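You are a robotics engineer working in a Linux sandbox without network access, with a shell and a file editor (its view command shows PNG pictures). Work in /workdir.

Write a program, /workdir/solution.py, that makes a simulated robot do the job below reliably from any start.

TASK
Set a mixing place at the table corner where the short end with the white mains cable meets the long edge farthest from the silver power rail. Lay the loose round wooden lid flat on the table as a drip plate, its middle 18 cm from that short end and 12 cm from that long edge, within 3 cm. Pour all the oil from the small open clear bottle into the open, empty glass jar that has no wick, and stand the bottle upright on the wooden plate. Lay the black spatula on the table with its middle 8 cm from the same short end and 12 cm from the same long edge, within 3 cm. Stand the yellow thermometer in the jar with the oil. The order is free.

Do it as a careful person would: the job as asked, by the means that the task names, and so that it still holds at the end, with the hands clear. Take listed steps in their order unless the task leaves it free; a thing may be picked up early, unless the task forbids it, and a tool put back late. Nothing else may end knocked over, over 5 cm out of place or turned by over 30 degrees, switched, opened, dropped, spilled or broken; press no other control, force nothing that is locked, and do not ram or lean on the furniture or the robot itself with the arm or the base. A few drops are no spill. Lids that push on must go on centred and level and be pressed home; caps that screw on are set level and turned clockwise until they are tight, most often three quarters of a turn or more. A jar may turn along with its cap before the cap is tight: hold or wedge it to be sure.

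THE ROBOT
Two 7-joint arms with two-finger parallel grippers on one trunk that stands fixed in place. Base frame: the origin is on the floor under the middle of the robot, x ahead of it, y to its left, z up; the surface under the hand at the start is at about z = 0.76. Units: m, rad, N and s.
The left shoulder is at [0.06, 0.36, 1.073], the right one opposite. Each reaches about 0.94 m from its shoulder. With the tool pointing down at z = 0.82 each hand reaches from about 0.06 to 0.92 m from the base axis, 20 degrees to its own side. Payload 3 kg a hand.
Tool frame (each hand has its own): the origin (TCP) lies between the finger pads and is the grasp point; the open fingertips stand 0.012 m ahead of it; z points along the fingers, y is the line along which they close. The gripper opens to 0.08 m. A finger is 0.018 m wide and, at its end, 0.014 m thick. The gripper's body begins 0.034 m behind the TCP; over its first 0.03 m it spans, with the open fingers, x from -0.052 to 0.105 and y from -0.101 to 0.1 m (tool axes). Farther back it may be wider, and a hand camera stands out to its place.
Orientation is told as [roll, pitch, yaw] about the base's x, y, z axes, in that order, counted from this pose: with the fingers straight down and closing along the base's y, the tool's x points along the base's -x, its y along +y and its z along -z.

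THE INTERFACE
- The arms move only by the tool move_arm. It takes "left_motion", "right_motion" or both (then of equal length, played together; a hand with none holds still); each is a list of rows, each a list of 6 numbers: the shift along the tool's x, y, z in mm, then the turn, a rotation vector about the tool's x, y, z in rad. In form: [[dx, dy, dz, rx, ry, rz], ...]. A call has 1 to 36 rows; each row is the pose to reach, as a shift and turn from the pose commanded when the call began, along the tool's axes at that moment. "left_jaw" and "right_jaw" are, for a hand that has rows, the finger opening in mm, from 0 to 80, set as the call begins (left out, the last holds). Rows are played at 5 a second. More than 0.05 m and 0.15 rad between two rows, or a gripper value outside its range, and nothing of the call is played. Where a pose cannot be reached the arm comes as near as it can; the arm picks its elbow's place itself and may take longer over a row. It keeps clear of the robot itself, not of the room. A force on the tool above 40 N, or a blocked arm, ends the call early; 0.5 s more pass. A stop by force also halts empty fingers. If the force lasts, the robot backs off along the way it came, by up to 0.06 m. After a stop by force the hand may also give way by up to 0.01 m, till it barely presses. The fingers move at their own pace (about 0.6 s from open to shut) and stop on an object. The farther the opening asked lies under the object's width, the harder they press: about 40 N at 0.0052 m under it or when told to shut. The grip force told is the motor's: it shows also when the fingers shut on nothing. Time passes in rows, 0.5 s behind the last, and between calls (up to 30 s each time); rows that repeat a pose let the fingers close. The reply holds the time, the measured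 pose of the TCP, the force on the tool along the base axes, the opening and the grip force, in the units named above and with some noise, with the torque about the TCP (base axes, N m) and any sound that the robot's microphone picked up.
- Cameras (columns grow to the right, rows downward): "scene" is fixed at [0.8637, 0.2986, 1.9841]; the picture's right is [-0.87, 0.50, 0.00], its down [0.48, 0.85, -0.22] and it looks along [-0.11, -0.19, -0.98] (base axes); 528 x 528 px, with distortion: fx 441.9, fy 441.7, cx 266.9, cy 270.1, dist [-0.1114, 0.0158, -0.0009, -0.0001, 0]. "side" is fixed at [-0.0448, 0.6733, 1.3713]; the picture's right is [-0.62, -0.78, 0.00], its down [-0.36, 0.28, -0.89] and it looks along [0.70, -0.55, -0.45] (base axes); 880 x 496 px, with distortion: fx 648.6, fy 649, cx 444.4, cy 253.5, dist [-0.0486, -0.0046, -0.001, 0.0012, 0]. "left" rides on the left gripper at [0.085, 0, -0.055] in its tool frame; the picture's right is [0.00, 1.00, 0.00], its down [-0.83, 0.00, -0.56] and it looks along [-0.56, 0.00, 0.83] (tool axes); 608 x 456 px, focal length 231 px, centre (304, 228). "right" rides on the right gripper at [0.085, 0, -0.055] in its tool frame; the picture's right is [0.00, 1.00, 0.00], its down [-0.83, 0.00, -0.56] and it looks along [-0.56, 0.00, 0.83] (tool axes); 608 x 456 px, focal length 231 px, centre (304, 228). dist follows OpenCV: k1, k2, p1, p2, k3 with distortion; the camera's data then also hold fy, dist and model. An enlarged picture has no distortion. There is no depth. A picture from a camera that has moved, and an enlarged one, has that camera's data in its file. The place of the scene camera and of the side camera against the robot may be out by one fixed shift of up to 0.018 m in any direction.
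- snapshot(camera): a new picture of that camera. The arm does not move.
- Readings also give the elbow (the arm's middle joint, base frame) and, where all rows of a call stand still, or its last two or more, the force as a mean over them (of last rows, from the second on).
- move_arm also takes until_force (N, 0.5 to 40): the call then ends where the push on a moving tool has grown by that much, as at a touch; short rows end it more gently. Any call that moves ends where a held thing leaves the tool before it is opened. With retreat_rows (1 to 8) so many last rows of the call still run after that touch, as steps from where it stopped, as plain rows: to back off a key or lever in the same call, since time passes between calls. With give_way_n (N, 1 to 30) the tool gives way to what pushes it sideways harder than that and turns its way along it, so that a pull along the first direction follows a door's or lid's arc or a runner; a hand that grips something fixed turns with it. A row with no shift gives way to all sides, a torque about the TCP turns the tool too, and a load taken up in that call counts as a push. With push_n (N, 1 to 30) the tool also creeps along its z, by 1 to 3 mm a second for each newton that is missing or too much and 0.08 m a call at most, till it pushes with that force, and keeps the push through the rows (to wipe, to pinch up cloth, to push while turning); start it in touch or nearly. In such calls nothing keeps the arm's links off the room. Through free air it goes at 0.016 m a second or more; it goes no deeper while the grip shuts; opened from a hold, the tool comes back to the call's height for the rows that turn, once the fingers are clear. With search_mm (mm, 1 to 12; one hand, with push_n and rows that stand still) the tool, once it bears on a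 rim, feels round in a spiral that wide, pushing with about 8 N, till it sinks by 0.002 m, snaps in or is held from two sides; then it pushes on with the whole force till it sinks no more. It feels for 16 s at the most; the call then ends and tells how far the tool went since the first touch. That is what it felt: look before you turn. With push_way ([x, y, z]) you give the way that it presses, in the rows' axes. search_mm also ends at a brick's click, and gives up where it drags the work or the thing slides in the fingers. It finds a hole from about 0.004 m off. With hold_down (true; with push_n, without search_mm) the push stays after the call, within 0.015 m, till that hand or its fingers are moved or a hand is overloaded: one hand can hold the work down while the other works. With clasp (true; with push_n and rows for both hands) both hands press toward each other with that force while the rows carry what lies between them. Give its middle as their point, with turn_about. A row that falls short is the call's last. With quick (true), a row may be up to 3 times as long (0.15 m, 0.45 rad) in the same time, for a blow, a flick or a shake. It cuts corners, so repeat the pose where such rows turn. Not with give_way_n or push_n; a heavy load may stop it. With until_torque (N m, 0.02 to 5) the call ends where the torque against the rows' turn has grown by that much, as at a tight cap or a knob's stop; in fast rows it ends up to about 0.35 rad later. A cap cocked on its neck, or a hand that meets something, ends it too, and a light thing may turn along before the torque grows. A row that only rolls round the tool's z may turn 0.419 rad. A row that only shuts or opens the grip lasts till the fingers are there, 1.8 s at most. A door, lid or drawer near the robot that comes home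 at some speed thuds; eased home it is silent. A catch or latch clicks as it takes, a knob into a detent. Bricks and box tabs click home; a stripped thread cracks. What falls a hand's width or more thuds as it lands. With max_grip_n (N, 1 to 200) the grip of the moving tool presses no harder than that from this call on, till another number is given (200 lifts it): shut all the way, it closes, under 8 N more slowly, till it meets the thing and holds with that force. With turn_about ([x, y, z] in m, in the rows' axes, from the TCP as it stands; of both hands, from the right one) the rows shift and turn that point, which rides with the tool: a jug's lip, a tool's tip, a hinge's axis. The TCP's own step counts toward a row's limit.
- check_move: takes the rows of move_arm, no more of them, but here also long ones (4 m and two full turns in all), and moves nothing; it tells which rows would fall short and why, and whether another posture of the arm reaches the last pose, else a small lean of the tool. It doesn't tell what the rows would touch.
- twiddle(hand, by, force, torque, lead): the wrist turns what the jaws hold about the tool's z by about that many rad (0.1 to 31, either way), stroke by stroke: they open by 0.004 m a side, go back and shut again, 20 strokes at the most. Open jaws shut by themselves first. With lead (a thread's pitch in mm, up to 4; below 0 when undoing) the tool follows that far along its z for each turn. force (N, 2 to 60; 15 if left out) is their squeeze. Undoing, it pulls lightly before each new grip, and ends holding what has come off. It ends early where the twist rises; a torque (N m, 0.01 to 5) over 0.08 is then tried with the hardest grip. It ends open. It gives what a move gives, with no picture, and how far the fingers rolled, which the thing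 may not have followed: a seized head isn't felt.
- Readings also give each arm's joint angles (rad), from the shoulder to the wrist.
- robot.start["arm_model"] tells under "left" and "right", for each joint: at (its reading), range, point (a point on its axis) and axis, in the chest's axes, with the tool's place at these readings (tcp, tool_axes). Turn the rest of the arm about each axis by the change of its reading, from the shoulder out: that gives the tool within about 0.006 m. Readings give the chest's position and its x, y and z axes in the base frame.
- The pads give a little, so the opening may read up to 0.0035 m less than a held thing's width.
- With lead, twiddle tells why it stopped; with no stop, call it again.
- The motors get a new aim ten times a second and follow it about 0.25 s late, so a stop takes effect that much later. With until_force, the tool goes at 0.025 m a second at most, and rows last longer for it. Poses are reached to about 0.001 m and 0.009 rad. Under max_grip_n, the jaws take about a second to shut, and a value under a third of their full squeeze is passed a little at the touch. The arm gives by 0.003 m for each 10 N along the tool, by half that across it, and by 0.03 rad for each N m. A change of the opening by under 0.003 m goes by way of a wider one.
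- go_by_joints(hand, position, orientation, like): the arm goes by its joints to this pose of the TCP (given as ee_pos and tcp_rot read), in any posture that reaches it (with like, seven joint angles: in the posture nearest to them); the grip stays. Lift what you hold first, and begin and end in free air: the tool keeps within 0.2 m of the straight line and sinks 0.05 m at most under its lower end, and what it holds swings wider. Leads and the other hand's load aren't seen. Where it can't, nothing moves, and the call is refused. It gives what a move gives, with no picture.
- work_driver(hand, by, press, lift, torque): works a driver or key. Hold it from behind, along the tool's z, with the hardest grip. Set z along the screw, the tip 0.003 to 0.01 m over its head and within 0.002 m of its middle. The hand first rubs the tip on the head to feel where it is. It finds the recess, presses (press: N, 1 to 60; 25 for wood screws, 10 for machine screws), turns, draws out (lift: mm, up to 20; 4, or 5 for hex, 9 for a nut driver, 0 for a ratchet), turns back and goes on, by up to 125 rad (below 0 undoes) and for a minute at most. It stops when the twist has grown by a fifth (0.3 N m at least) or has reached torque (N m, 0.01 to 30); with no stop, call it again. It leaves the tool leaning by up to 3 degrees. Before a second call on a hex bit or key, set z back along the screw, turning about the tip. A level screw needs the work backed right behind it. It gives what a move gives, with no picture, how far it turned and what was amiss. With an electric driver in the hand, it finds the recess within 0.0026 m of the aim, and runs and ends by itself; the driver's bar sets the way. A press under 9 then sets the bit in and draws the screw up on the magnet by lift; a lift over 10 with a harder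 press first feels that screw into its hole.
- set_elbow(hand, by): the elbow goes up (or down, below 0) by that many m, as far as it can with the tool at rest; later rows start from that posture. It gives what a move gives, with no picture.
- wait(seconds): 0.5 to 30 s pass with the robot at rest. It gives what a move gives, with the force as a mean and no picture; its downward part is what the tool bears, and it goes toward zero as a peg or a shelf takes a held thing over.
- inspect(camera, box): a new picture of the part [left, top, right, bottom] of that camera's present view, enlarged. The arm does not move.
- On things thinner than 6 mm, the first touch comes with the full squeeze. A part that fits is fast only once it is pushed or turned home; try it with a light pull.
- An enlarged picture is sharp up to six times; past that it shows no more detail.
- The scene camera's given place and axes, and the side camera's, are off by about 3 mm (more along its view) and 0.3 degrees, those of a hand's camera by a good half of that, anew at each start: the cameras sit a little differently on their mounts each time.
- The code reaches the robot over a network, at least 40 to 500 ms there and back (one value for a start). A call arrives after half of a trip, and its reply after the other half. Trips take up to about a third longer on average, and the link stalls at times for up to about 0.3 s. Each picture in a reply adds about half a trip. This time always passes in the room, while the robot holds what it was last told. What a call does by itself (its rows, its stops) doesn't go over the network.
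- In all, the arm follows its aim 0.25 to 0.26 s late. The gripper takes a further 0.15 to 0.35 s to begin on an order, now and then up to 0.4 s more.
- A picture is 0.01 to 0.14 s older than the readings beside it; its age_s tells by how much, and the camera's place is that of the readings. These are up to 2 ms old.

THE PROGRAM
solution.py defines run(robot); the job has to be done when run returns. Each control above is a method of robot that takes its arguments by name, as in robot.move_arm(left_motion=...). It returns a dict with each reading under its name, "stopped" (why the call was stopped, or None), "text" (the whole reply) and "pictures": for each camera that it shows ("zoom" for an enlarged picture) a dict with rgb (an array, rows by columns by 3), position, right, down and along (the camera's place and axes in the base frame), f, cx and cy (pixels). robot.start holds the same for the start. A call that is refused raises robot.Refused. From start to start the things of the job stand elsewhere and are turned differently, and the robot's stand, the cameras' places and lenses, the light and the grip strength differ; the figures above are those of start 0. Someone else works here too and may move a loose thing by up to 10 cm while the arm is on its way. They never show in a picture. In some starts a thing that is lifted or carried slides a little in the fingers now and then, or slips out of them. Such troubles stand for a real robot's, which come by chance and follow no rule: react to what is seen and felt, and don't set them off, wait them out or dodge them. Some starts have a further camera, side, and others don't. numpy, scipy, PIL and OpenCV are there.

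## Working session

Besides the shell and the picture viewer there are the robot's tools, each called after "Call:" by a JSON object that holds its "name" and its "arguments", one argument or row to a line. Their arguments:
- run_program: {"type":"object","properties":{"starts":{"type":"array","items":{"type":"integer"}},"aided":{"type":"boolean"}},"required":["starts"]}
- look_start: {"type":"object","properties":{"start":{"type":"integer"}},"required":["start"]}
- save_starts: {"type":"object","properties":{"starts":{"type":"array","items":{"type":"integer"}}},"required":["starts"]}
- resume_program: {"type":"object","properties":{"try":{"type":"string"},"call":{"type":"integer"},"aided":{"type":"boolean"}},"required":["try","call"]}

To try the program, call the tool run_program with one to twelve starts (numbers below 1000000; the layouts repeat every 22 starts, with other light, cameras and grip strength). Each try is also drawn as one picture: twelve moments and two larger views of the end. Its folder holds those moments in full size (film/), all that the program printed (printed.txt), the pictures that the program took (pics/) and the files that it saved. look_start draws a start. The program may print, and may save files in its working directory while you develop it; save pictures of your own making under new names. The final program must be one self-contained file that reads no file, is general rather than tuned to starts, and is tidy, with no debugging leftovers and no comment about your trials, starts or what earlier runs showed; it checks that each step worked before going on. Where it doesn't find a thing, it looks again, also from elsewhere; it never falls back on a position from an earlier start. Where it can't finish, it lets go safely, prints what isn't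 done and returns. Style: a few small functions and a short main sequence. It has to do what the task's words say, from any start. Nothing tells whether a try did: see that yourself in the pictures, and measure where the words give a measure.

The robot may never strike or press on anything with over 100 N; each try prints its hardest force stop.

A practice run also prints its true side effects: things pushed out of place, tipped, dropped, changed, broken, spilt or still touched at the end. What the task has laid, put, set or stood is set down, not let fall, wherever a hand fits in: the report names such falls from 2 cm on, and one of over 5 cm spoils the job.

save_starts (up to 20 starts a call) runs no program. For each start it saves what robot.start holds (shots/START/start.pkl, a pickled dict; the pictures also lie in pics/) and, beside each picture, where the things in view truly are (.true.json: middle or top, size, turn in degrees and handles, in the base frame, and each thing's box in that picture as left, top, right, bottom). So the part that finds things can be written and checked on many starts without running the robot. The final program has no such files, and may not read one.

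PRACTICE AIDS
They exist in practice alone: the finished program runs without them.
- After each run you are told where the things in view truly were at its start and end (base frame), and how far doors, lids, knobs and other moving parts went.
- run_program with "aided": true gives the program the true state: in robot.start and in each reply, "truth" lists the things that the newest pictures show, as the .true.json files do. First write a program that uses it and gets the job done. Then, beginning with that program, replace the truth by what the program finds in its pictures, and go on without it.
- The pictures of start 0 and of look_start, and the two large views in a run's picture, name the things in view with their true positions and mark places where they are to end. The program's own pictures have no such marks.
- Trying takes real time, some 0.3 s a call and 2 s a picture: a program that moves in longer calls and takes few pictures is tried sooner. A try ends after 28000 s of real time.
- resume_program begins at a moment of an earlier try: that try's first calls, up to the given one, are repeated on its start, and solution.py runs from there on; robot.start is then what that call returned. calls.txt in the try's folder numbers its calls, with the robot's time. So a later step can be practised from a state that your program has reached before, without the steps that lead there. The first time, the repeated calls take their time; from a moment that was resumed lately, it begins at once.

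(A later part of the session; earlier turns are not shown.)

```bash
cd /workdir; cat src/a_head.py src/b_motion.py
```

```text
"""Set a mixing place: drip plate, spatula, oil poured into the jar, thermometer stood in it.

A pose is (x, y, z, yaw, pitch) of the tool in the base frame. The fingers always close level;
with a positive pitch they lean towards the side of the hand camera.
A place is (x, y, z, angle) of a thing's foot. A hold is the tool's pose in the axes of the thing.
"""
import itertools
from typing import Callable, NamedTuple

import cv2
import numpy as np
from scipy.spatial.transform import Rotation

TABLE = 0.76
SAFE = TABLE + 0.27
HANDS = ("left", "right")
DOWN = np.diag([-1.0, 1.0, -1.0])
UP = np.array([0.0, 0.0, 1.0, 0.0, 0.0])
deg = np.radians


class Trouble(Exception):
    """A step did not work as planned."""


# ---------------------------------------------------------------- geometry

def rotation(pose):
    """Tool axes (as columns) of one pose or an array of poses."""
    pose = np.asarray(pose, float)
    angles = pose[..., [4, 3]].reshape(-1, 2)
    return (Rotation.from_euler("yz", angles).as_matrix() @ DOWN).reshape(*pose.shape[:-1], 3, 3)


def heading(angle):
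    return np.stack([np.cos(angle), np.sin(angle), np.zeros_like(angle)], -1)


def tool_pose(point, yaw, pitch, in_tool=(0, 0, 0)):
    """The pose that brings the tool-frame point `in_tool` to `point`."""
    pose = np.array([*point, yaw, pitch], float)
    pose[:3] -= rotation(pose) @ np.asarray(in_tool, float)
    return pose


def backed(pose, distance):
    """The pose drawn back along the fingers."""
    return tool_pose(pose[:3], pose[3], pose[4], (0, 0, distance))


def raised(pose, z):
    return pose + UP * max(0.0, z - pose[2])


def to_tool(pose, points):
    return (np.asarray(points) - pose[:3]) @ rotation(pose)


def from_tool(pose, points):
    """Tool-frame points in the base frame, for one pose or an array of poses."""
    return points @ rotation(pose).swapaxes(-1, -2) + pose[..., None, :3]


def placed(points, places):
    """A thing's own points in the base frame, for one place or an array of places."""
    places = np.asarray(places, float)
    places = places.reshape(*places.shape[:-1], *[1] * (points.ndim - 1), 4)
    flat = (points[..., 0] + 1j * points[..., 1]) * np.exp(1j * places[..., 3])
    return np.stack([flat.real + places[..., 0], flat.imag + places[..., 1], points[..., 2] + places[..., 2]], -1)


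def posed(hold, place):
    """The pose of the tool when it holds a thing at this place."""
    return np.array([*placed(hold[:3], place), hold[3] + place[3], hold[4]])


def apart(a, b):
    return np.hypot(a[..., 0] - b[..., 0], a[..., 1] - b[..., 1])


def wrapped(angle):
    return np.angle(np.exp(1j * angle))


def difference(a, b):
    """How much two places differ, a turn counted as the way that a point 5 cm out goes."""
    return apart(a, b) + 0.05 * abs(wrapped(a[3] - b[3]))


def sweep(keys, step, turn):
    """Poses along straight lines through the key poses (last axis but one)."""
    keys = np.asarray(keys, float)
    poses = []
    for k in range(1, keys.shape[-2]):
        start, change = keys[..., k - 1, :], keys[..., k, :] - keys[..., k - 1, :]
        count = int(np.ceil(max(np.linalg.norm(change[..., :3], axis=-1).max() / step,
                                np.linalg.norm(change[..., 3:], axis=-1).max() / turn, 1)))
        poses += [start + change * i / count for i in range(1, count + 1)]
    return np.stack(poses, -2)


def box_grid(low, high, spacing):
    ticks = [np.linspace(a, b, int(np.ceil((b - a) / spacing)) + 1) for a, b in zip(low, high)]
    return np.array(list(itertools.product(*ticks)))


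def box_points(low, high):
    """Points on the faces of a box."""
    grid = box_grid(low, high, 0.025)
    return grid[(np.isclose(grid, low) | np.isclose(grid, high)).any(1)]


CAMERA_OUTLINE = ((0.045, -0.078), (0.06, -0.072), (0.076, -0.057), (0.094, -0.046), (0.111, -0.068), (0.092, -0.08))
BODY = np.vstack([box_points((-0.021, -0.101, -0.060), (0.021, 0.101, -0.035)),
                  box_points((-0.029, -0.101, -0.105), (0.029, 0.101, -0.080)),
                  box_points((-0.052, -0.017, -0.082), (-0.030, 0.017, -0.044)),
                  box_points((0.020, -0.080, -0.140), (0.068, 0.080, -0.115)),
                  [(x, y, z) for x, z in CAMERA_OUTLINE for y in (-0.013, 0, 0.013)]])
WRIST_RADII = np.array([0.058, 0.058, 0.048, 0.06, 0.046, 0.046, 0.05])


def finger_points(gap):
    finger = np.vstack([box_points((-0.009, gap / 2, -0.007), (0.009, gap / 2 + 0.014, 0.012)),
                        box_points((-0.010, gap / 2 + 0.01, -0.034), (0.010, gap / 2 + 0.026, -0.02))])
    return np.vstack([finger, finger * [1, -1, 1]])


def clearance(points, obstacles):
    """Distance of each point from the nearest upright cylinder (x, y, radius, top)."""
    nearest = np.full(points.shape[:-1], np.inf)
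    for x, y, radius, top in obstacles:
        beside = np.hypot(points[..., 0] - x, points[..., 1] - y) - radius
        above = points[..., 2] - top
        both = (beside > 0) & (above > 0)
        nearest = np.minimum(nearest, np.where(both, np.hypot(beside, above), np.maximum(beside, above)))
    return nearest


# ---------------------------------------------------------------- arms

class Arm:
    """One arm: its model for planning and the calls that move it."""

    def __init__(self, robot, name, readings):
        self.robot, self.name, self.readings = robot, name, readings
        model = robot.start["arm_model"][name]
        chest = np.array(robot.start["chest position"])
        self.side = 1 if name == "left" else -1
        self.zero, self.limits = np.array(model["at"]), np.array(model["range"])
        self.points, self.axes = np.array(model["point"]) + chest, np.array(model["axis"])
        self.tcp, self.tool_axes = np.array(model["tcp"]) + chest, np.array(model["tool_axes"]).T
        self.take_up_aim(0.0)
        self.first_pose = self.pose

    def read(self, what):
        return np.array(self.readings[f"{self.name}_{what}"])

    def take_up_aim(self, yaw_near):
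        """Take the measured pose for the commanded one, as the robot does at a stop."""
        _, pitch, yaw = turn = self.read("tcp_rot")
        self.aim = np.array([*self.read("ee_pos"), yaw_near + wrapped(yaw - yaw_near), pitch])
        self.aim_axes = Rotation.from_euler("xyz", turn).as_matrix() @ DOWN

    @property
    def pose(self):
        return np.array([*self.read("ee_pos"), *self.aim[3:]])

    @property
    def holding(self):
        return self.read("grip_force") > 5 and self.read("finger_gap") > 0.004

    @property
    def twisted(self):
        """Whether the shoulder has turned over, which leaves its joints little room."""
        return np.abs(self.read("joint angles")[[0, 2]]).max() > 1.5

    def yaws(self, point):
        """The tool yaws over `point` that the last joint allows."""
        bearing = np.arctan2(*(point[:2] - self.points[0, :2])[::-1])
        return bearing - self.side * deg(np.arange(-135, 226, 15))

    def kinematics(self, joints):
        """Joint points, joint axes, TCP and tool axes for an array of postures."""
        turn, shift = np.eye(3)[None], np.zeros((len(joints), 3))
        points, axes = [], []
        for point, axis, angle in zip(self.points, self.axes, (joints - self.zero).T):
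            points.append(turn @ point + shift)
            turn = turn @ Rotation.from_rotvec(np.outer(angle, axis)).as_matrix()
            shift = points[-1] - turn @ point
            axes.append(turn @ axis)
        return np.stack(points, 1), np.stack(axes, 1), turn @ self.tcp + shift, turn @ self.tool_axes

    def step_to(self, goals, joints):
        """Postures for poses near the given ones, the room left in their joints and the parts of their wrists."""
        goal_axes = rotation(goals)
        for _ in range(4):
            points, axes, tcp, tool = self.kinematics(joints)
            twist = Rotation.from_matrix(goal_axes @ tool.transpose(0, 2, 1)).as_rotvec()
            miss = np.hstack([goals[:, :3] - tcp, 0.3 * twist])
            jacobian = np.concatenate([np.cross(axes, tcp[:, None] - points), 0.3 * axes], 2)
            inverse = jacobian @ np.linalg.inv(jacobian.transpose(0, 2, 1) @ jacobian + 2e-4 * np.eye(6))
            drift = -0.05 * joints * [0, 0, 1, 0, 0, 0, 0] * (np.abs(joints) < 1.6)
            rest = miss - np.einsum("nji,nj->ni", jacobian, drift)
            joints = joints + np.clip(drift + np.einsum("nji,ni->nj", inverse, rest), -0.4, 0.4)
            joints = np.clip(joints, *self.limits.T)
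        room = np.minimum(joints - self.limits[:, 0], self.limits[:, 1] - joints).min(1)
        bent = np.minimum(joints[:, 3] - 0.45, joints[:, 5] + 0.05)
        room = np.where(np.linalg.norm(miss, axis=1) < 0.004, np.minimum(room, bent), -1)
        wrist, forearm, bulge = points[:, 5], points[:, 3] - points[:, 5], -self.side * 0.075 * axes[:, 5]
        parts = [wrist, wrist + bulge, wrist + bulge + 0.25 * forearm, wrist + 0.5 * forearm,
                 *(tcp - back * tool[:, :, 2] for back in (0.14, 0.19, 0.24))]
        return joints, room, np.stack(parts, 1)

    def judge(self, routes, joints, obstacles, gap, load=None):
        """How cramped each route of key poses is, and its last posture; infinite if blocked or out of reach.

        The load, as points in the tool's axes, is checked over the first five key poses.
        """
        paths = np.concatenate([routes[:, :1], sweep(routes, 0.045, 0.25)], 1)
        joints, alive = np.tile(joints, (len(paths), 1)), np.arange(len(paths))
        room, wrists = np.zeros(paths.shape[:2]), np.zeros((*paths.shape[:2], len(WRIST_RADII), 3))
        for k in range(paths.shape[1]):
            if len(alive):
                joints[alive], room[alive, k], wrists[alive, k] = self.step_to(paths[alive, k], joints[alive])
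                alive = alive[room[alive, k] > np.minimum(0.06, room[alive, 0] - 0.02)]
        cost, loaded = np.full(len(routes), np.inf), 1 + sweep(routes[:, :5], 0.045, 0.25).shape[1]
        for i in alive:
            body = from_tool(paths[i], BODY)
            free = np.min([clearance(body, obstacles).min(1), body[..., 2].min(1) - TABLE + 0.005,
                           clearance(from_tool(paths[i], finger_points(gap)), obstacles).min(1) + 0.004,
                           (np.minimum(clearance(wrists[i], obstacles), wrists[i, ..., 2] - TABLE) - WRIST_RADII).min(1)], 0)
            if load is not None:
                free[:loaded] = np.minimum(free[:loaded], clearance(from_tool(paths[i, :loaded], load), obstacles).min(1))
            if free.min() > min(0.004, free[0] - 0.002):
                cost[i] = 10 * max(0, 1 - free.min() / 0.03) ** 2 + 8 * max(0, 1 - room[i].min() / 0.5) ** 2
        travel = np.abs(np.diff(routes, axis=1))
        return cost + 0.2 * travel[..., 3].sum(1) + np.hypot(travel[..., 0], travel[..., 1]).sum(1), joints

    def rows(self, poses):
        """The poses as shifts and turns from the commanded pose, in the tool's axes."""
        shifts = (poses[:, :3] - self.aim[:3]) @ self.aim_axes * 1000
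        return np.hstack([shifts, Rotation.from_matrix(self.aim_axes.T @ rotation(poses)).as_rotvec()]).tolist()

    def reaches(self, route):
        """Whether the robot itself finds the whole route within reach."""
        rows = self.rows(sweep([self.aim, *route], 1.0, 1.0))
        return "fall short" not in self.robot.check_move(**{self.name + "_motion": rows})["text"]

    def move(self, route, step=0.035, turn=0.12, jaw=None, **options):
        """Go through the key poses. Returns why the robot stopped early, or None."""
        poses = sweep([self.aim, *route, route[-1]], step, turn)
        if jaw is not None:
            options[self.name + "_jaw"] = 1000 * jaw
        for part in np.array_split(poses, int(np.ceil(len(poses) / min(36, 3.0 / turn)))):
            reply = self.robot.move_arm(**{self.name + "_motion": self.rows(part)}, **options)
            self.readings.update(reply)
            measured = Rotation.from_euler("xyz", self.read("tcp_rot"))
            twists = Rotation.from_matrix(DOWN @ rotation(part).swapaxes(1, 2)) * measured
            misses = np.linalg.norm(part[:, :3] - self.read("ee_pos"), axis=1) + 0.2 * twists.magnitude()
            if reply["stopped"] or misses[-1] > 0.018:
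                self.take_up_aim(part[misses.argmin(), 3])
                return reply["stopped"] or "out of reach"
            self.aim, self.aim_axes = part[-1].copy(), rotation(part[-1])
        return None

    def go(self, route, **options):
        """Go through the key poses in free air; raises Trouble unless the last one is reached."""
        stopped = self.move(route, **options)
        if stopped:
            raise Trouble(f"the {self.name} hand did not get there: {stopped}")

    def swing_to(self, pose):
        """Go to a pose high above the table by the joints, into a posture like the first one."""
        self.move([raised(self.aim, SAFE + 0.12)])
        try:
            self.readings.update(self.robot.go_by_joints(
                hand=self.name, position=pose[:3].tolist(), orientation=[0.0, pose[4], pose[3]], like=self.zero.tolist()))
            self.aim, self.aim_axes = pose.copy(), rotation(pose)
        except self.robot.Refused:
            self.go([pose])

    def settle(self, pose, step=0.005):
        """Go to a pose, and let later moves make up for what it is missed by."""
        self.go([pose], step=step)
        self.aim[:3] = self.read("ee_pos")

    def grip(self, gap, force=200):
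        """Set the fingers and return the opening that they reach."""
        self.readings.update(self.robot.move_arm(**{
            self.name + "_motion": [[0] * 6] * 7, self.name + "_jaw": 1000 * gap, "max_grip_n": force}))
        return float(self.read("finger_gap"))

    def withdraw(self, gap):
        """Open the fingers, ease them off what they held and rise."""
        self.grip(gap)
        self.move([backed(self.aim, 0.021)], step=0.003)
        away = backed(self.aim, 0.04)
        self.move([away, raised(away, SAFE)], step=0.02)
```

```bash
cd /workdir; cat src/d_bench.py src/e_job.py
```

```text
# ---------------------------------------------------------------- the bench

GOALS = {"lid": (0.18, 0.12), "spatula": (0.08, 0.12)}
WORK_AREA = (0.32, 0.22)
LOOKOUTS = ((0.25, 0.15), (0.45, 0.3), (0.2, 0.4), (0.55, 0.12))
ON_PLATE = np.array([0, 0, 0.017, 0])


class Bench:
    """The table, what is known of the things on it, and the means to look at them."""

    def __init__(self, robot):
        self.robot, readings = robot, dict(robot.start)
        self.arms = [Arm(robot, name, readings) for name in HANDS]
        self.cameras = {name: Picture(robot.start["pictures"][name]) for name in ("scene", *HANDS)}
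        self.shifts = {arm.name: hand_camera_shift(self.cameras[arm.name], arm.pose, arm.read("finger_gap"))
                       for arm in self.arms}
        self.shifts["scene"] = scene_camera_shift(self.cameras["scene"], [self.cameras[name] for name in HANDS])
        self.corner = self.along = self.across = None
        self.places, self.fixtures, self.set_down = {}, [], set()
        self.held, self.tippings, self.poured, self.standing = None, 0, False, False

    def other(self, arm):
        return self.arms[1 - self.arms.index(arm)]

    def at(self, from_short_end, from_long_edge):
        """A place on the table, turned along the short end."""
        return np.array([*(self.corner + from_short_end * self.along + from_long_edge * self.across),
                         np.arctan2(self.across[1], self.across[0])])

    def on_table(self, point):
        return min((point[:3] - self.corner) @ self.along, (point[:3] - self.corner) @ self.across) > 0.02

    def obstacles(self, *but):
        """Upright cylinders (x, y, radius, top) round all that stands on the table."""
        things = self.fixtures + [thing for thing in self.places.items() if thing[0] not in (*but, "spatula")]
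        return [(*place[:2], KINDS[name].radius, place[2] + KINDS[name].height) for name, place in things]

    def zoom(self, camera, middle, radius, height=0.1):
        """A new picture, enlarged to an upright cylinder."""
        points = placed(np.vstack([ring(1000 * radius, 1000 * z, 16)[:, 0] for z in (0, height)]), [*middle[:3], 0])
        if camera in HANDS:
            arm = self.arms[HANDS.index(camera)]
            points = from_tool(arm.first_pose, to_tool(arm.pose, points))
        at, size = self.cameras[camera].pixels(points), self.cameras[camera].size
        low = np.clip([at.real.min(), at.imag.min()], 0, size * 5 // 6)
        high = np.clip([at.real.max(), at.imag.max()], low + size // 6, size)
        data = self.robot.inspect(camera=camera, box=[int(edge) for edge in (*low, *high)])["pictures"]["zoom"]
        return Picture(data, self.shifts[camera] * (np.array(data["right"]) if camera in HANDS else 1))

    def look_into_hand(self, arm):
        return self.zoom(arm.name, arm.pose - UP * 0.03, 0.07, 0.06)

    def in_sight(self, picture, name, place):
        """Whether a thing at this place would be neither behind a fixture nor the very thing that is held."""
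        sight = np.linspace(picture.position, place[:3] + [0, 0, KINDS[name].height], 100)
        in_hand = (self.held and name != "lid" and apart(place, self.held[0].pose) < 0.045
                   and apart(place, self.places[name]) > 0.012)
        return not in_hand and clearance(sight, self.obstacles(*self.places)).min() > -0.02

    def search(self, name, camera, middle, reach, picture=None):
        """Look for a thing round `middle`, closer where in doubt, and note its place; whether it was found.

        A sighting from afar that only confirms the known place leaves that as it is.
        """
        kind = kind_at(name, middle)
        picture = picture or self.zoom(camera, middle, reach + kind.extent, kind.height)
        found = [(place, fit) for place, fit in find(picture, name, middle, reach) if self.in_sight(picture, name, place)]
        if found and found[0][1] < max([kind.least_fit] + [fit + 0.15 for _, fit in found[1:]]):
            found = [closer for place, fit in found[:3] if fit > 0.4 for closer in
                     find(self.zoom(camera, place, kind.extent + 0.03, kind.height), name, place, 0.014)[:1]]
        place, fit = max(found, key=lambda candidate: candidate[1], default=(None, 0))
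        if fit < kind.least_fit:
            return False
        from_afar = np.linalg.norm(picture.position - place[:3]) > 0.5
        if not (from_afar and name in self.places and difference(place, self.places[name]) < 0.012):
            self.places[name] = place
        return True

    def recheck(self, name, cameras, reach=0.125):
        """Look for a thing round its last place with one camera after another; whether it was found."""
        place = self.places[name]
        reach = min(reach, 0.03) if place[2] > TABLE + 0.01 else reach
        return any(self.search(name, camera, place, reach) for camera in cameras)

    def park(self, arm):
        """Bring a hand out of the way, to where its camera overlooks the work."""
        home = np.array([0.42, 0.5 * arm.side, TABLE + 0.36, -arm.side * deg(70), deg(-20)])
        if np.abs(arm.aim - home).max() > 0.01:
            route = [raised(arm.aim, SAFE), home]
            if not arm.reaches(route) or arm.move(route, jaw=0.08) or arm.twisted:
                arm.swing_to(home)
            arm.readings.update(self.robot.set_elbow(hand=arm.name, by=0.2))

    def viewpoints(self):
        """One camera after another, the hands' also from over the table."""
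        yield from ("scene", *HANDS)
        for lookout in LOOKOUTS:
            point = self.at(*lookout)
            arm = self.arms[int(point[1] < 0)]
            pose = np.array([*point[:2], TABLE + 0.33, -arm.side * deg(30), deg(25)])
            self.park(self.other(arm))
            if arm.reaches([pose]):
                arm.go([pose])
                yield arm.name

    def snapshot(self, camera):
        return Picture(self.robot.snapshot(camera=camera)["pictures"][camera], self.shifts["scene"] * (camera == "scene"))

    def find_table(self):
        """One picture after another votes on which corner is meant; the first that shows it tells where it is."""
        def votes(frame):
            return sum(fit for fit, other in corners if np.abs(other[1:] - frame[1:]).max() < 0.2)

        corners = []
        for picture in itertools.chain(map(self.snapshot, ("scene", "right", "left")), map(self.cameras.get, HANDS)):
            corners += find_corners(picture)
            best = max((frame for _, frame in corners), key=votes, default=None)
            if corners and votes(best) > 0.4:
                self.corner, self.along, self.across = best
                return
        raise Trouble("the table's corner was not found")

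    def find_fixtures(self, picture):
        """Note the melters and closed jars, which the hands have to keep clear of."""
        tops = [place[:3] + [0, 0, KINDS[name].height] for name, place in self.places.items()]
        for name in ("melter", "closed jar"):
            for place, fit in find(picture, name, self.at(*WORK_AREA), 0.5):
                top = place[:3] + [0, 0, KINDS[name].height]
                distinct = all(abs(picture.pixels(top) - picture.pixels(other)) > 15 for other in tops)
                if distinct and fit > KINDS[name].least_fit:
                    self.fixtures.append((name, place))
                    tops.append(top)

    def thermometer_in_jar(self):
        """Whether two cameras agree on a yellow head in the air beside the jar's mouth."""
        jar = self.places["jar"]
        spots = placed(box_grid((-0.1, -0.1, 0.1), (0.1, 0.1, 0.16), 0.006), jar)[:, None]
        return sum(is_yellow(self.zoom(camera, jar, 0.11, 0.17).colours(spots)) for camera in ("scene", *HANDS)).max() > 1.8

    def locate(self, name, overview):
        """Look for a thing where it was, then all over the table and from elsewhere; forget it if it is not found."""
        if name in self.places and self.search(name, "scene", self.places[name], 0.02, overview):
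            return
        self.places.pop(name, None)
        for camera in self.viewpoints():
            if self.search(name, camera, self.at(*WORK_AREA), 0.45, overview if camera == "scene" else None):
                break
        if name == "bottle" and self.bottle_offset() < 0.04:
            self.search(name, camera, self.places["lid"] + ON_PLATE, 0.04)
        for arm in self.arms:
            self.park(arm)

    def survey(self):
        """With both hands out of the way, see where all the things are."""
        for arm in self.arms:
            self.park(arm)
        if self.corner is None:
            self.find_table()
        overview = self.zoom("scene", self.at(*WORK_AREA), 0.45)
        self.locate("lid", overview)
        if not self.fixtures:
            self.find_fixtures(overview)
        for name in ("jar", "bottle", "spatula"):
            self.locate(name, overview)
        self.standing = self.poured and "jar" in self.places and self.thermometer_in_jar()
        if not self.standing:
            self.locate("thermometer", overview)

    def bottle_offset(self):
        """How far the bottle stands from the plate's middle."""
        return apart(self.places["bottle"], self.places["lid"]) if {"bottle", "lid"} <= set(self.places) else np.inf

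    def undone(self):
        """The things that are not yet as the task wants them."""
        done = {name: name in self.places and apart(self.places[name], self.at(*goal)) < 0.018
                for name, goal in GOALS.items()}
        done.update(bottle=self.poured and self.bottle_offset() < 0.014, thermometer=self.standing)
        return [name for name in done if not (done[name] and name in self.set_down)]


# ---------------------------------------------------------------- planning

LIFTS = ((0.036, 0), (0.036, 0.12), (0.036, -0.12), (0.06, 0), (0.11, 0), (0.14, 0), (0.2, 0))
LANDING = 0.022
BOTTLE_LIP = np.array([-0.0205, 0, 0.091])
POUR = ((0, -0.07, 0.045), (30, -0.035, 0.04), (55, -0.012, 0.028), (70, -0.01, 0.018), (90, -0.008, 0.014),
        (110, -0.004, 0.014), (128, 0, 0.014))
STAND = ((25, 0, 0.135), (25, 0, 0.085), (25, 0.013, 0.035), (40.5, 0.032, 0.017))


def pinch(x, y, z, yaw, pitch):
    """A hold at this height, or higher if the fingertips would touch the table."""
    return np.array([x, y, max(z, 0.004 + 0.012 * np.cos(pitch) + 0.009 * abs(np.sin(pitch))), yaw, pitch])


class Handling(NamedTuple):
    """How a thing is gripped and carried: holds with penalties, openings, points that must stay clear, way per row."""
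    holds: list
    opening: float
    width: tuple
    force: float
    bulk: np.ndarray
    pace: float = 0.018


HANDLING = {
    "lid": Handling([(pinch(0, 0, 0.018, 0, deg(t)), abs(t) / 8) for t in (0, -15, 15)],
                    0.08, (0.066, 0.077), 25, ring(37, -5, 12)[:, 0]),
    "spatula": Handling([(pinch(x, y, 0, yaw, deg(t)), abs(t) / 15 + 25 * abs(x - 0.012)) for yaw in (0, np.pi)
                         for x, y in ((0.015, -0.0035), (-0.01, -0.0053), (-0.03, -0.0063)) for t in (0, -15, 15, -30, 30)],
                        0.036, (0.006, 0.018), 200, strokes(SPATULA_EDGE, -8, 20)[:, 0]),
    "bottle": Handling([(tool_pose((0, 0, 0.074), 0, deg(t), (0, 0, 0.002)), abs(t - 62) / 10) for t in (52, 62, 72)],
                       0.07, (0.033, 0.044), 200,
                       np.vstack([ring(r, z, 12)[:, 0] for r, z in ((24.5, 0), (24.5, 23), (24.5, 46), (20.5, 91))]), 0.007),
    "thermometer": Handling([(pinch(0, 0, 0.018, yaw, deg(t)), abs(t) / 30)
                             for yaw in (0, np.pi) for t in (0, 8, 16, 24, -8, -16)],
                            0.066, (0.021, 0.049), 200, strokes([(0, 0), (165, 0)], -10, 8, False)[:, 0]),
}


def turned(arm, name, hold, place, either_way=False):
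    """The place with each angle at which the arm may hold the thing there."""
    yaws = arm.yaws(place)
    if KINDS[name].long:
        lined_up = hold[3] + place[3] + np.pi * np.arange(-4, 5, 1 if either_way else 2)
        yaws = lined_up[np.abs(lined_up - yaws.mean()) < np.pi]
    return [np.array([*place[:3], yaw - hold[3]]) for yaw in yaws]


def carries(bench, hold, start, onward, penalty=0.0, height_cost=20):
    """Routes that carry a thing to the poses `onward`, each with a penalty; low ones over the table come cheap."""
    aside = heading(np.arctan2(*(onward[0] - start)[1::-1]) + np.pi / 2)
    for lift, detour in LIFTS:
        up, over = raised(start, TABLE + hold[2] + lift), raised(onward[0], TABLE + hold[2] + lift)
        between = up + (over - up) * [0.5, 0.5, 0, 0.5, 0] + [*(detour * aside), 0, 0]
        off_table = sum(not bench.on_table(pose) for pose in (between, over))
        yield [start, up, between, over, *onward], penalty + height_cost * lift + 3 * off_table


def to_rest(bench, arm, name, hold, start, goal=None):
    """Routes that set a thing down: at its goal, or at the given place."""
    if goal is None:
        goal = bench.places["lid"] + ON_PLATE if name == "bottle" else bench.at(*GOALS[name])
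    for skew in deg([0, -20, 20, -35, 35] if name == "spatula" else [0]):
        for place in turned(arm, name, hold, goal + [0, 0, 0, skew], name == "spatula"):
            end = posed(hold, place)
            yield from carries(bench, hold, start, [end + UP * LANDING, end, backed(end, 0.06)], 6 * abs(skew))


def to_pour(bench, arm, name, hold, start):
    """Routes that tip the bottle over the jar (by tilt, lip beyond its middle, lip above its rim) and back."""
    mouth, lip = bench.places["jar"][:3] + [0, 0, KINDS["jar"].height], to_tool(hold, BOTTLE_LIP)
    for yaw, higher in itertools.product(arm.yaws(mouth), (0, 0.01)):
        poses = [tool_pose(mouth - beyond * heading(yaw) + [0, 0, above + higher], yaw, hold[4] - deg(tilt), lip)
                 for tilt, beyond, above in POUR]
        yield from carries(bench, hold, start, poses + poses[-3::-2], 150 * higher, height_cost=80)


def to_stand(bench, arm, name, hold, start):
    """Routes that lean the thermometer into the jar (by lean, tip beyond its middle, tip's height)."""
    jar, tip, way = bench.places["jar"][:3], to_tool(hold, PROBE_TIP), np.sign(np.cos(hold[3]))
    for yaw in arm.yaws(jar):
        poses = [tool_pose(jar + way * beyond * heading(yaw) + [0, 0, z], yaw, hold[4] + way * deg(90 - lean), tip)
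                 for lean, beyond, z in STAND]
        yield from carries(bench, hold, start, poses + [backed(poses[-1], 0.06)])


def ranked(bench, arm, name, hold, options, joints):
    """The free ones among the routes for a held thing as (cost, route, last posture), best first."""
    routes, penalties = map(np.array, zip(*options))
    obstacles = bench.obstacles(name, "lid") if name == "bottle" else bench.obstacles(name)
    costs, ends = arm.judge(routes, joints, obstacles, HANDLING[name].opening, to_tool(hold, HANDLING[name].bulk))
    return [(costs[i] + penalties[i], routes[i], ends[i]) for i in np.argsort(costs + penalties) if np.isfinite(costs[i])]


def plan_carry(bench, leg, **goal):
    """The best route of this kind for the thing in the hand."""
    arm, name, hold = bench.held
    options = leg(bench, arm, name, hold, arm.aim, **goal)
    for _, route, _ in ranked(bench, arm, name, hold, options, arm.read("joint angles"))[:12]:
        if arm.reaches(route[1:]):
            return route[1:]
    raise Trouble(f"no free way to carry the {name}")


def approach(arm, grasp):
    near = backed(grasp, 0.06)
    return np.array([arm.aim, raised(arm.aim, SAFE), raised(near, SAFE), near, grasp])


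def plan_grasp(bench, name, legs):
    """The arm, hold and angle for a grasp from which all the legs that follow are free."""
    grasps, plans = [], []
    for arm in bench.arms:
        holds = [(hold, penalty, place) for hold, penalty in HANDLING[name].holds
                 for place in turned(arm, name, hold, bench.places[name])]
        routes = np.array([approach(arm, posed(hold, place)) for hold, _, place in holds])
        costs, ends = arm.judge(routes, arm.read("joint angles"), bench.obstacles(name), HANDLING[name].opening)
        grasps += [(cost + penalty, arm, hold, place[3], route, joints)
                   for cost, (hold, penalty, place), route, joints in zip(costs, holds, routes, ends) if np.isfinite(cost)]
    for cost, arm, hold, angle, route, joints in sorted(grasps, key=lambda grasp: grasp[0])[:50]:
        pose = route[-1]
        for leg in legs:
            ways = ranked(bench, arm, name, hold, leg(bench, arm, name, hold, pose), joints)
            if not ways:
                break
            cost, pose, joints = cost + ways[0][0], ways[0][1][-1], ways[0][2]
        else:
            plans.append((cost, arm, hold, angle, route))
            if len(plans) == 10:
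                break
    for _, arm, hold, angle, route in sorted(plans, key=lambda plan: plan[0]):
        if arm.reaches(route[1:]):
            return arm, hold, angle
    raise Trouble(f"no free way to grasp the {name}")


# ---------------------------------------------------------------- handling

def close_in(bench, arm, name, hold, angle):
    """Bring the hand near a thing in stages, looking at each; the grasp, or None if the thing is not as planned."""
    planned = bench.places[name]
    grasp = posed(hold, [*planned[:3], angle])
    arm.go([raised(arm.aim, SAFE)], jaw=HANDLING[name].opening)
    stages = (0.06, SAFE, 0.035, 0.125), (0.06, TABLE, 0.025, 0.035), (0.035, TABLE, 0.005, 0.02)
    for distance, height, step, reach in stages:
        arm.settle(raised(backed(grasp, distance), height), step)
        seen = bench.recheck(name, [arm.name], reach)
        place = bench.places[name]
        turn = wrapped(place[3] - planned[3])
        if not seen or apart(place, planned) > 0.012 or abs(turn) > deg(10):
            return None
        grasp = posed(hold, [*place[:3], angle + turn])
    return grasp


def reach_for(bench, name, legs):
    """Bring a hand close to a thing, planning anew whenever its camera shows the thing elsewhere."""
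    for _ in range(5):
        arm, hold, angle = plan_grasp(bench, name, legs)
        bench.park(bench.other(arm))
        grasp = close_in(bench, arm, name, hold, angle)
        if grasp is not None:
            return arm, hold, grasp
        arm.go([raised(arm.aim, SAFE)])
        if not bench.recheck(name, [arm.name]):
            raise Trouble(f"the {name} is not where it was")
    raise Trouble(f"the {name} does not stay where it is seen")


def pick(bench, name, legs):
    """Grasp a thing and check that it is between the fingers."""
    handling = HANDLING[name]
    arm, hold, grasp = reach_for(bench, name, legs)
    arm.move([grasp], step=0.003, until_force=3)
    if np.linalg.norm(arm.aim[:3] - grasp[:3]) > 0.006:
        raise Trouble(f"the fingers met something on the way to the {name}")
    if not handling.width[0] < arm.grip(0, handling.force) < handling.width[1]:
        raise Trouble(f"the fingers did not close on the {name}")
    bench.held = arm, name, hold + UP * (arm.pose[2] - grasp[2])
    bench.set_down.discard(name)
    return arm


def check_hold(bench):
    """Make sure that the thing is still in the hand, and see how it sits there."""
    arm, name, hold = bench.held
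    if not arm.holding:
        raise Trouble(f"the {name} has slipped out")
    if name not in HELD_OUTLINES:
        return
    picture = bench.look_into_hand(arm)
    seen, fit = find_hold(picture, arm.pose, name, hold)
    slide = (seen - hold) * [1, 0, name == "thermometer", 0, 0]
    swing = find_swing(picture, arm.pose, seen) if name == "bottle" else 0
    change = slide * (np.linalg.norm(slide) > 0.005) + [0, 0, 0, 0, swing * (abs(swing) > deg(4.5))]
    if fit > 0.7:
        bench.held = arm, name, hold + change


def bring(bench, leg, target=None, **goal):
    """Carry the held thing to the start of a leg, looking after it and the target; returns the poses from there."""
    arm, name, _ = bench.held
    cameras = ["scene", bench.other(arm).name]
    for other in {"jar", "bottle", target} & set(bench.places) - {name}:
        bench.recheck(other, ["scene"])
    for looks in range(5):
        route = plan_carry(bench, leg, **goal)
        there = looks and np.abs(route[:4] - arm.aim).max() < 0.025
        pace = HANDLING[name].pace
        arm.go(route[:4], step=pace, turn=5 * pace)
        if there:
            return route[3:]
        check_hold(bench)
        if not target:
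            return route[3:]
        if leg is not to_pour:
            bench.recheck(target, cameras)
        elif not bench.recheck(target, [arm.name, *cameras]):
            raise Trouble(f"the {target} is not where it was")
    raise Trouble(f"the {target} does not stay where it is seen")


def set_down(bench, poses):
    """Lower the held thing until it bears on what is under it, and let go."""
    arm, name, hold = bench.held
    arm.settle(poses[0])
    arm.move([poses[1] - UP * {"bottle": 0.02, "lid": 0.003}.get(name, 0)], step=0.0015, until_force=3)
    angle = poses[1][3] - hold[3]
    foot = poses[1][:3] - placed(hold[:3], [0, 0, 0, angle])
    bench.held, bench.places[name] = None, np.array([*foot, wrapped(angle) * KINDS[name].long])
    bench.set_down.add(name)
    arm.withdraw(HANDLING[name].opening)
    bench.search(name, arm.name, bench.places[name], 0.04)


def lay(bench, name):
    pick(bench, name, [to_rest])
    set_down(bench, bring(bench, to_rest))


def oil_tint(bench):
    """How yellow the inside of the held bottle looks."""
    arm, _, hold = bench.held
    inside = from_tool(arm.pose, to_tool(hold, np.vstack([ring(radius, 60, 16)[:, 0] for radius in (4, 8, 12)])))
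    colours = bench.look_into_hand(arm).colours(inside)
    return np.median(colours[:, 1] - colours[:, 2])


def pour(bench):
    """Tip the held bottle over the jar, right it again and see that the oil is gone; a second tipping leaves none."""
    arm, poses = bench.held[0], bring(bench, to_pour, "jar")
    tint = oil_tint(bench)
    try:
        arm.go(poses[1:3], step=0.015, turn=0.08)
        if not bench.recheck("jar", [arm.name, "scene", bench.other(arm).name], 0.01):
            poses = poses + UP * 0.06
            raise Trouble("the jar is not where it was")
        arm.go(poses[3:5], step=0.01, turn=0.025)
        arm.go(poses[5:7], step=0.01, turn=0.04)
        bench.robot.wait(seconds=10)
        bench.tippings += 1
    finally:
        arm.move([pose for pose in poses[7:] if pose[4] > arm.aim[4]] or poses[:1], step=0.015, turn=0.08)
    check_hold(bench)
    bench.poured = oil_tint(bench) < tint - 0.02 or bench.tippings > 1


def empty_and_stand(bench, name):
    pick(bench, name, [to_rest] if bench.poured else [to_pour, to_rest])
    while not bench.poured:
        pour(bench)
    set_down(bench, bring(bench, to_rest, "lid"))


def lean_in_jar(bench, name):
    """Lower the thermometer's tip to the jar's floor, lean it on the rim and let go."""
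    arm = pick(bench, name, [to_stand])
    poses = bring(bench, to_stand, "jar")
    leaning = (arm.move([poses[3] + UP * higher], step=0.002, turn=0.015, until_force=3) for higher in (0, 0.003, 0.006))
    if arm.move(poses[1:3], step=0.004, until_force=2) or all(leaning):
        arm.go([pose for pose in poses[2::-1] if pose[2] > arm.aim[2]], step=0.01)
        raise Trouble("the probe met something on its way into the jar")
    arm.move([arm.aim - UP * 0.005], step=0.001, until_force=1.5)
    bench.held = None
    bench.set_down.add(name)
    arm.withdraw(HANDLING[name].opening)


def let_go(bench, name):
    """After a trouble: put back what is still held, open the hand and lift it clear."""
    if bench.held and bench.held[0].holding:
        arm, _, hold = bench.held
        try:
            set_down(bench, bring(bench, to_rest, goal=bench.places[name]))
        except Trouble:
            arm.move([arm.aim + UP * (TABLE + hold[2] - arm.aim[2])], step=0.003, until_force=3)
    bench.held = None
    for arm in bench.arms:
        if arm.aim[2] < SAFE - 0.01:
            arm.withdraw(HANDLING[name].opening)


# ---------------------------------------------------------------- the job

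STEPS = {"lid": lay, "spatula": lay, "bottle": empty_and_stand, "thermometer": lean_in_jar}
NEEDS = {"bottle": {"jar", "lid"}, "thermometer": {"jar"}}
MOST_TRIES = 5


def next_step(bench, tries):
    """The thing to deal with next: in the usual order, but those that gave less trouble first."""
    undone = bench.undone()
    ready = [name for name in undone if {name, *NEEDS.get(name, ())} <= set(bench.places) and tries[name] < MOST_TRIES
             and not (name == "lid" and bench.bottle_offset() < 0.05)
             and not (name == "bottle" and "lid" in undone and bench.bottle_offset() >= 0.05)
             and not (name == "thermometer" and not bench.poured)]
    return min(ready, key=lambda name: tries[name] + 2 * (name == "thermometer"), default=None)


def attempt(bench, name):
    try:
        STEPS[name](bench, name)
    except (Trouble, bench.robot.Refused) as trouble:
        print(f"The {name} has to wait: {trouble}.")
        let_go(bench, name)


def run(robot):
    bench, tries = Bench(robot), dict.fromkeys(STEPS, 0)
    try:
        bench.survey()
        while name := next_step(bench, tries):
            tries[name] += 1
            attempt(bench, name)
            bench.survey()
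    except (Trouble, robot.Refused) as trouble:
        print(f"Stopped: {trouble}.")
    undone = bench.undone()
    print(f"Not done: {', '.join(undone)}." if undone else "The mixing place is set.")
```

```bash
cd /workdir; ls runs/027_start219 runs/027_start219/film runs/027_start219/pics | head -120
```

```text
runs/027_start219:
calls.txt
film
film.png
pics
printed.txt
solution.py

runs/027_start219/film:
00_0s.png
01_10s.png
02_27s.png
03_47s.png
04_61s.png
05_73s.png
06_85s.png
07_98s.png
08_110s.png
09_138s.png
10_154s.png
11_167s.png

runs/027_start219/pics:
000_left.json
000_left.png
000_right.json
000_right.png
000_scene.json
000_scene.png
000_side.json
000_side.png
008_scene.json
008_scene.png
009_zoom.json
009_zoom.png
014_zoom.json
014_zoom.png
017_zoom.json
017_zoom.png
019_zoom.json
019_zoom.png
023_zoom.json
023_zoom.png
024_zoom.json
024_zoom.png
035_zoom.json
035_zoom.png
040_zoom.json
040_zoom.png
041_zoom.json
041_zoom.png
042_zoom.json
042_zoom.png
043_zoom.json
043_zoom.png
047_zoom.json
047_zoom.png
055_zoom.json
055_zoom.png
062_zoom.json
062_zoom.png
072_zoom.json
072_zoom.png
074_zoom.json
074_zoom.png
077_zoom.json
077_zoom.png
081_zoom.json
081_zoom.png
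082_zoom.json
082_zoom.png
092_zoom.json
092_zoom.png
097_zoom.json
097_zoom.png
098_zoom.json
098_zoom.png
099_zoom.json
099_zoom.png
100_zoom.json
100_zoom.png
103_zoom.json
103_zoom.png
112_zoom.json
112_zoom.png
119_zoom.json
119_zoom.png
```

View /workdir/runs/027_start219/film.png

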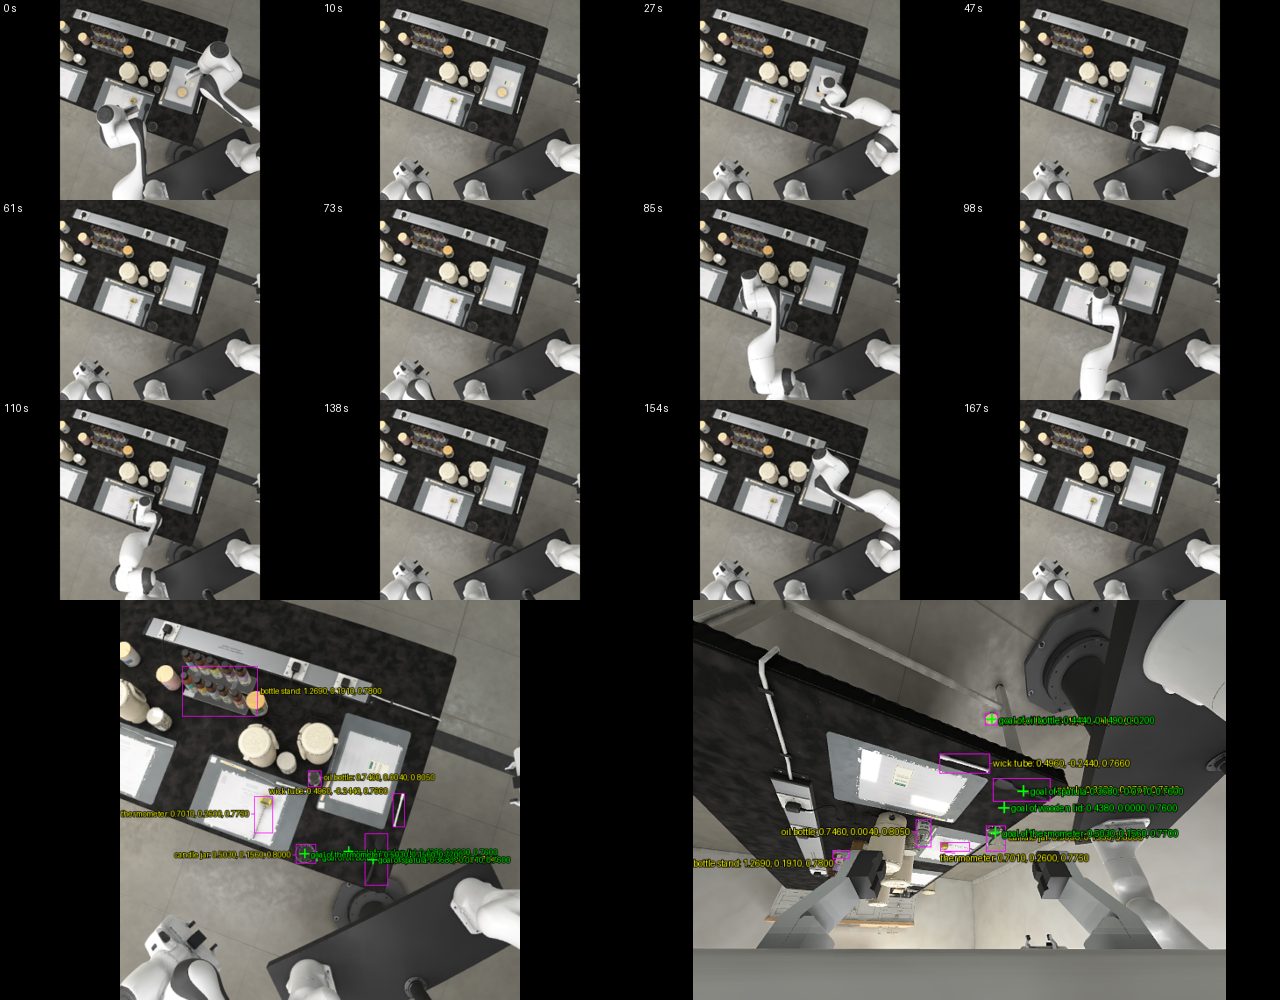

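```bash
cd /workdir; python3 -c "
from PIL import Image, ImageDraw
d='runs/027_start219/'
fs=['pics/014_zoom.png','pics/017_zoom.png','pics/019_zoom.png','pics/023_zoom.png','pics/024_zoom.png','film/03_47s.png','pics/035_zoom.png','pics/040_zoom.png']
S=Image.new('RGB',(4*420,2*420))
for i,f in enumerate(fs):
    im=Image.open(d+f).convert('RGB'); print(f,im.size); im.thumbnail((420,420)); ImageDraw.Draw(im).text((3,3),f,fill=(255,255,0)); S.paste(im,((i%4)*420,(i//4)*420))
S.save('view/a.png')
"; cat src/z_dev.py; cat tools/brief.py
```

```text
pics/014_zoom.png (608, 456)
pics/017_zoom.png (608, 456)
pics/019_zoom.png (608, 456)
pics/023_zoom.png (528, 528)
pics/024_zoom.png (528, 528)
film/03_47s.png (640, 400)
pics/035_zoom.png (608, 456)
pics/040_zoom.png (528, 528)


# ---------------------------------------------------------------- development only
import pickle as _pickle, time as _time, sys as _sys
_NAMES = {"lid": "wooden lid", "jar": "candle jar", "bottle": "oil bottle", "thermometer": "thermometer", "spatula": "spatula"}
_LOG = open('log.txt', 'w', buffering=1)
def _say(*a): print(*a, file=_LOG)
def _true_place(t, n):
    p = np.array([*t['centre'][:2], TABLE]); a = deg(t.get('yaw', 0))
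    if n == 'thermometer': a -= np.pi / 2; p = p - 0.069 * heading(a)
    return np.array([*p, a if KINDS[n].long else 0])
class Spy:
    def __init__(s, robot):
        s.r = robot; s.start = robot.start; s.Refused = robot.Refused; s.n = 0; s.known = {}; s.note('start', {}, robot.start)
    def note(s, name, kw, r):
        ch = []
        for t in r.get('truth', []):
            if t['name'] in _NAMES.values():
                o = s.known.get(t['name'])
                if o is None or np.abs(np.subtract(o['centre'], t['centre'])).max() > 0.0015 or abs(o.get('tilt', 0) - t.get('tilt', 0)) > 1:
                    ch.append(f"{t['name']} {t['centre']} y{t.get('yaw')} t{t.get('tilt')}")
                s.known[t['name']] = t
        line = f"{s.n} t={r.get('t')} {name} " + ' '.join(f'{k}={v}' for k, v in kw.items() if not k.endswith('_motion'))
        if name == 'move_arm':
            for h in [h for h in HANDS if h + '_motion' in kw]:
                line += f" {h}[{len(kw[h+'_motion'])}] p{r[h+'_ee_pos']} r{r[h+'_tcp_rot']} F{r[h+'_contact_force']} gap {r[h+'_finger_gap']} g{r[h+'_grip_force']} q{r[h+'_joint angles']}"
        if name in ('set_elbow', 'go_by_joints'): h = kw['hand']; line += f" p{r[h+'_ee_pos']} r{r[h+'_tcp_rot']} q{r[h+'_joint angles']}"
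        if name == 'wait': line += f" F{r['left_contact_force']} {r['right_contact_force']} T{r['left_wrist_torque']} {r['right_wrist_torque']}"
        if name == 'check_move': line += ' ' + r['text']
        else:
            extra = [l for l in r.get('text', '').split('\n') if not l.startswith(('left', 'right', 'chest', 't:', 'stopped', 'stops so')) and 'of its own' not in l]
            if extra: line += ' TEXT ' + '|'.join(extra)
        if r.get('stopped'): line += f" STOPPED {r['stopped']}"
        if ch: line += '\n      TRUTH ' + '; '.join(ch)
        _say(line)
    def __getattr__(s, name):
        def call(**kw):
            try: r = getattr(s.r, name)(**kw)
            except s.Refused as e: _say('REFUSED', name, e); raise
            s.n += 1; s.note(name, kw, r); return r
        return call
_spy = None
_find, _find_hold, _run, _plan_grasp, _plan_carry, _survey = find, find_hold, run, plan_grasp, plan_carry, Bench.survey
def _keep(kind, picture, **kw):
    _pickle.dump(dict(kind=kind, cam={k: v for k, v in picture.data.items() if k != 'rgb'}, position=picture.position, png=cv2.imencode('.png', picture.data['rgb'])[1], truth=dict(_spy.known), **kw), open(f'k_{_spy.n:03d}_{kind}_{kw["name"][:4]}.pkl', 'wb'))
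def find(picture, name, middle, reach):
    t = _time.time(); r = _find(picture, name, middle, reach); line = f'   FIND {name} d={np.linalg.norm(picture.position - middle[:3]):.2f} reach={reach} fits ' + '/'.join(f'{f:.2f}' for _, f in r[:3])
    if r and _NAMES.get(name) in _spy.known:
        e = r[0][0] - _true_place(_spy.known[_NAMES[name]], name)
        line += f' err right {1000 * e[:3] @ picture.axes[:, 0] if abs(e[2]) < 1e-6 else 0:.1f} xy {1000 * e[0]:.1f},{1000 * e[1]:.1f}' + (f' a {np.degrees(wrapped(e[3])):.1f}' if KINDS[name].long else '')
    elif r: line += f' at {np.round(r[0][0], 3)}'
    _say(line + f' {_time.time() - t:.1f}s'); _keep('find', picture, name=name, middle=middle, reach=reach); return r
def find_hold(picture, pose, name, hold):
    r = _find_hold(picture, pose, name, hold); d = r[0] - hold
    _say(f'   HOLD {name} fit {r[1]:.2f} change mm {np.round(d[:3] * 1000, 1)} deg {np.round(np.degrees(d[3:]), 1)} now {np.round(r[0], 4)}'); _keep('hold', picture, name=name, pose=pose, hold=hold); return r
_find_swing = find_swing
def find_swing(*a):
    r = _find_swing(*a); _say(f'   SWING {np.degrees(r):.0f}'); return r
def plan_grasp(bench, name, legs):
    t = _time.time(); r = _plan_grasp(bench, name, legs); _say(f'   GRASP {name} {r[0].name} {np.round(r[1], 3)} angle {r[2]:.2f} {_time.time() - t:.0f}s'); return r
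def plan_carry(bench, leg, **goal):
    t = _time.time(); r = _plan_carry(bench, leg, **goal); _say(f'   CARRY {leg.__name__} z {r[0][2]:.3f} mid {np.round(r[1][:2], 3)} to {np.round(r[3], 3)} {_time.time() - t:.0f}s'); return r
_oil_tint = oil_tint
def oil_tint(bench):
    r = _oil_tint(bench); _say(f'   TINT {r:.3f}'); return r
def _survey2(self):
    _survey(self); _say('   SURVEY undone', self.undone(), 'corner', np.round(self.corner, 3), 'fixtures', [(n, np.round(p[:2], 3).tolist()) for n, p in self.fixtures], 'shifts', {k: np.round(v, 4).tolist() for k, v in self.shifts.items()})
Bench.survey = _survey2
_init = Trouble.__init__
Trouble.__init__ = lambda self, *a: (_say('   TROUBLE', *a), _init(self, *a))[1]
def run(robot):
    global _spy
    _spy = Spy(robot); _run(_spy)
import sys,re,glob,numpy as np
LEAST=dict(lid=.6,jar=.62,bottle=.6,spatula=.68,thermometer=.5)
SHORT='-s' in sys.argv
for pre in [a for a in sys.argv[1:] if a!='-s']:
  for d in sorted(glob.glob(f'/workdir/runs/{pre}*')):
    print('==',d.split('/')[-1],end=' '); last=''; out=[]; seen=set(); n=0; held=False; pos={}; cur='-'
    for l in open(d+'/log.txt'):
        l=l.rstrip()
        m=re.match(r'(\d+) t=(\S+) (\S+)',l)
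        if m:
            n=int(m[1]); last=l
            g=re.search(r'gap (\S+) g(\S+)',l)
            if g: held=float(g[2])>5
            if 'STOPPED' in l and 'as much as was asked' not in l: out.append(f'\n  {n} '+re.sub(r' q\[.*?\]','',l)[:330])
            elif 'STOPPED' in l: out.append(f'[{n} touch z{re.search(r" p.(.*?)]",l)[1].split(",")[2]}]')
            elif '_jaw=0 ' in l: out.append(f'[{n} gap {g[1]}]')
            if m[3]=='go_by_joints': out.append(f'<{n} BYJOINTS '+l.split(' q')[-1][:150]+'>')
            if 'TEXT' in l and m[3]=='move_arm' and 'STOPPED' not in l: out.append(f'[{n} {l.split("TEXT")[1][:100]}]')
        elif 'TROUBLE' in l or 'REFUSED' in l: out.append(f'\n  {n} !! '+l.strip()[:200])
        elif 'GRASP' in l:
            w=l.split(); cur=w[1]; v=re.findall(r'-?\d+\.\d*',l); out.append(f'\n  {n} {w[1]} {w[2]} x{float(v[0]):.3f} yaw{np.degrees(float(v[3])+float(v[5])):.0f} p{np.degrees(float(v[4])):.0f}')
        elif 'SWING' in l: out.append('sw'+l.split()[1])
        elif 'TINT' in l: out.append('tint'+l.split()[1])
        elif 'HOLD' in l:
            v=re.findall(r'-?\d+\.\d*',l); out.append(f'[hold {v[0]} {v[1]},{v[2]},{v[3]} {v[5]}d]')
        elif 'FIND' in l:
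            m=re.match(r' +FIND (\w+) d=(\S+) reach=(\S+) fits (\S*)(?: err right \S+ xy (\S+),(\S+))?',l)
            if m and m[1] in LEAST and m[4]:
                f=[float(x) for x in m[4].split('/')]; e=np.hypot(float(m[5]),float(m[6])) if m[5] else 0; dd=float(m[2])
                if f[0]>LEAST[m[1]]-.04 and e>(4 if dd<.25 else 8 if dd<.5 else 14) and (m[1],round(e/3)) not in seen: seen.add((m[1],round(e/3))); out.append(f'<{n} {m[1]} d{dd} {m[4][:9]} ERR{e:.0f}>')
                elif f[0]<LEAST[m[1]]+.04 and e<14 and not(m[1]=='bottle' and m[3]=='0.02') and (dd<.5 or not held) and (m[1],m[3],dd>1) not in seen: seen.add((m[1],m[3],dd>1)); out.append(f'<{n} {m[1]} d{dd} r{m[3]} LOW {m[4][:9]} e{e:.0f}>')
        elif 'TRUTH' in l:
            for nm,c in re.findall(r'([a-z][a-z ]+) \[(.*?)\]',l[12:]):
                c=np.array(eval(c)); mine=held and cur in nm
                if nm in pos and not mine and np.linalg.norm(c-pos[nm])>(0.006 if not(cur=='thermometer'==nm and c[2]>.82) else 0.04): out.append(f'{{{n} MOVED {nm} {np.round(c-pos[nm],3)} t{re.search(nm+r".*? t(-?[0-9.]+)",l)[1]}}}')
                pos[nm]=c
    txt=' '.join(out)
    if SHORT: txt=' '.join(re.findall(r'\{[^}]*\}|<[^>]*>|\d+ !! [^\n]{0,110}|STOPPED[^\n]{0,100}',txt))+' tints '+' '.join(re.findall(r'tint(\S+)',txt))
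    print(txt)
```

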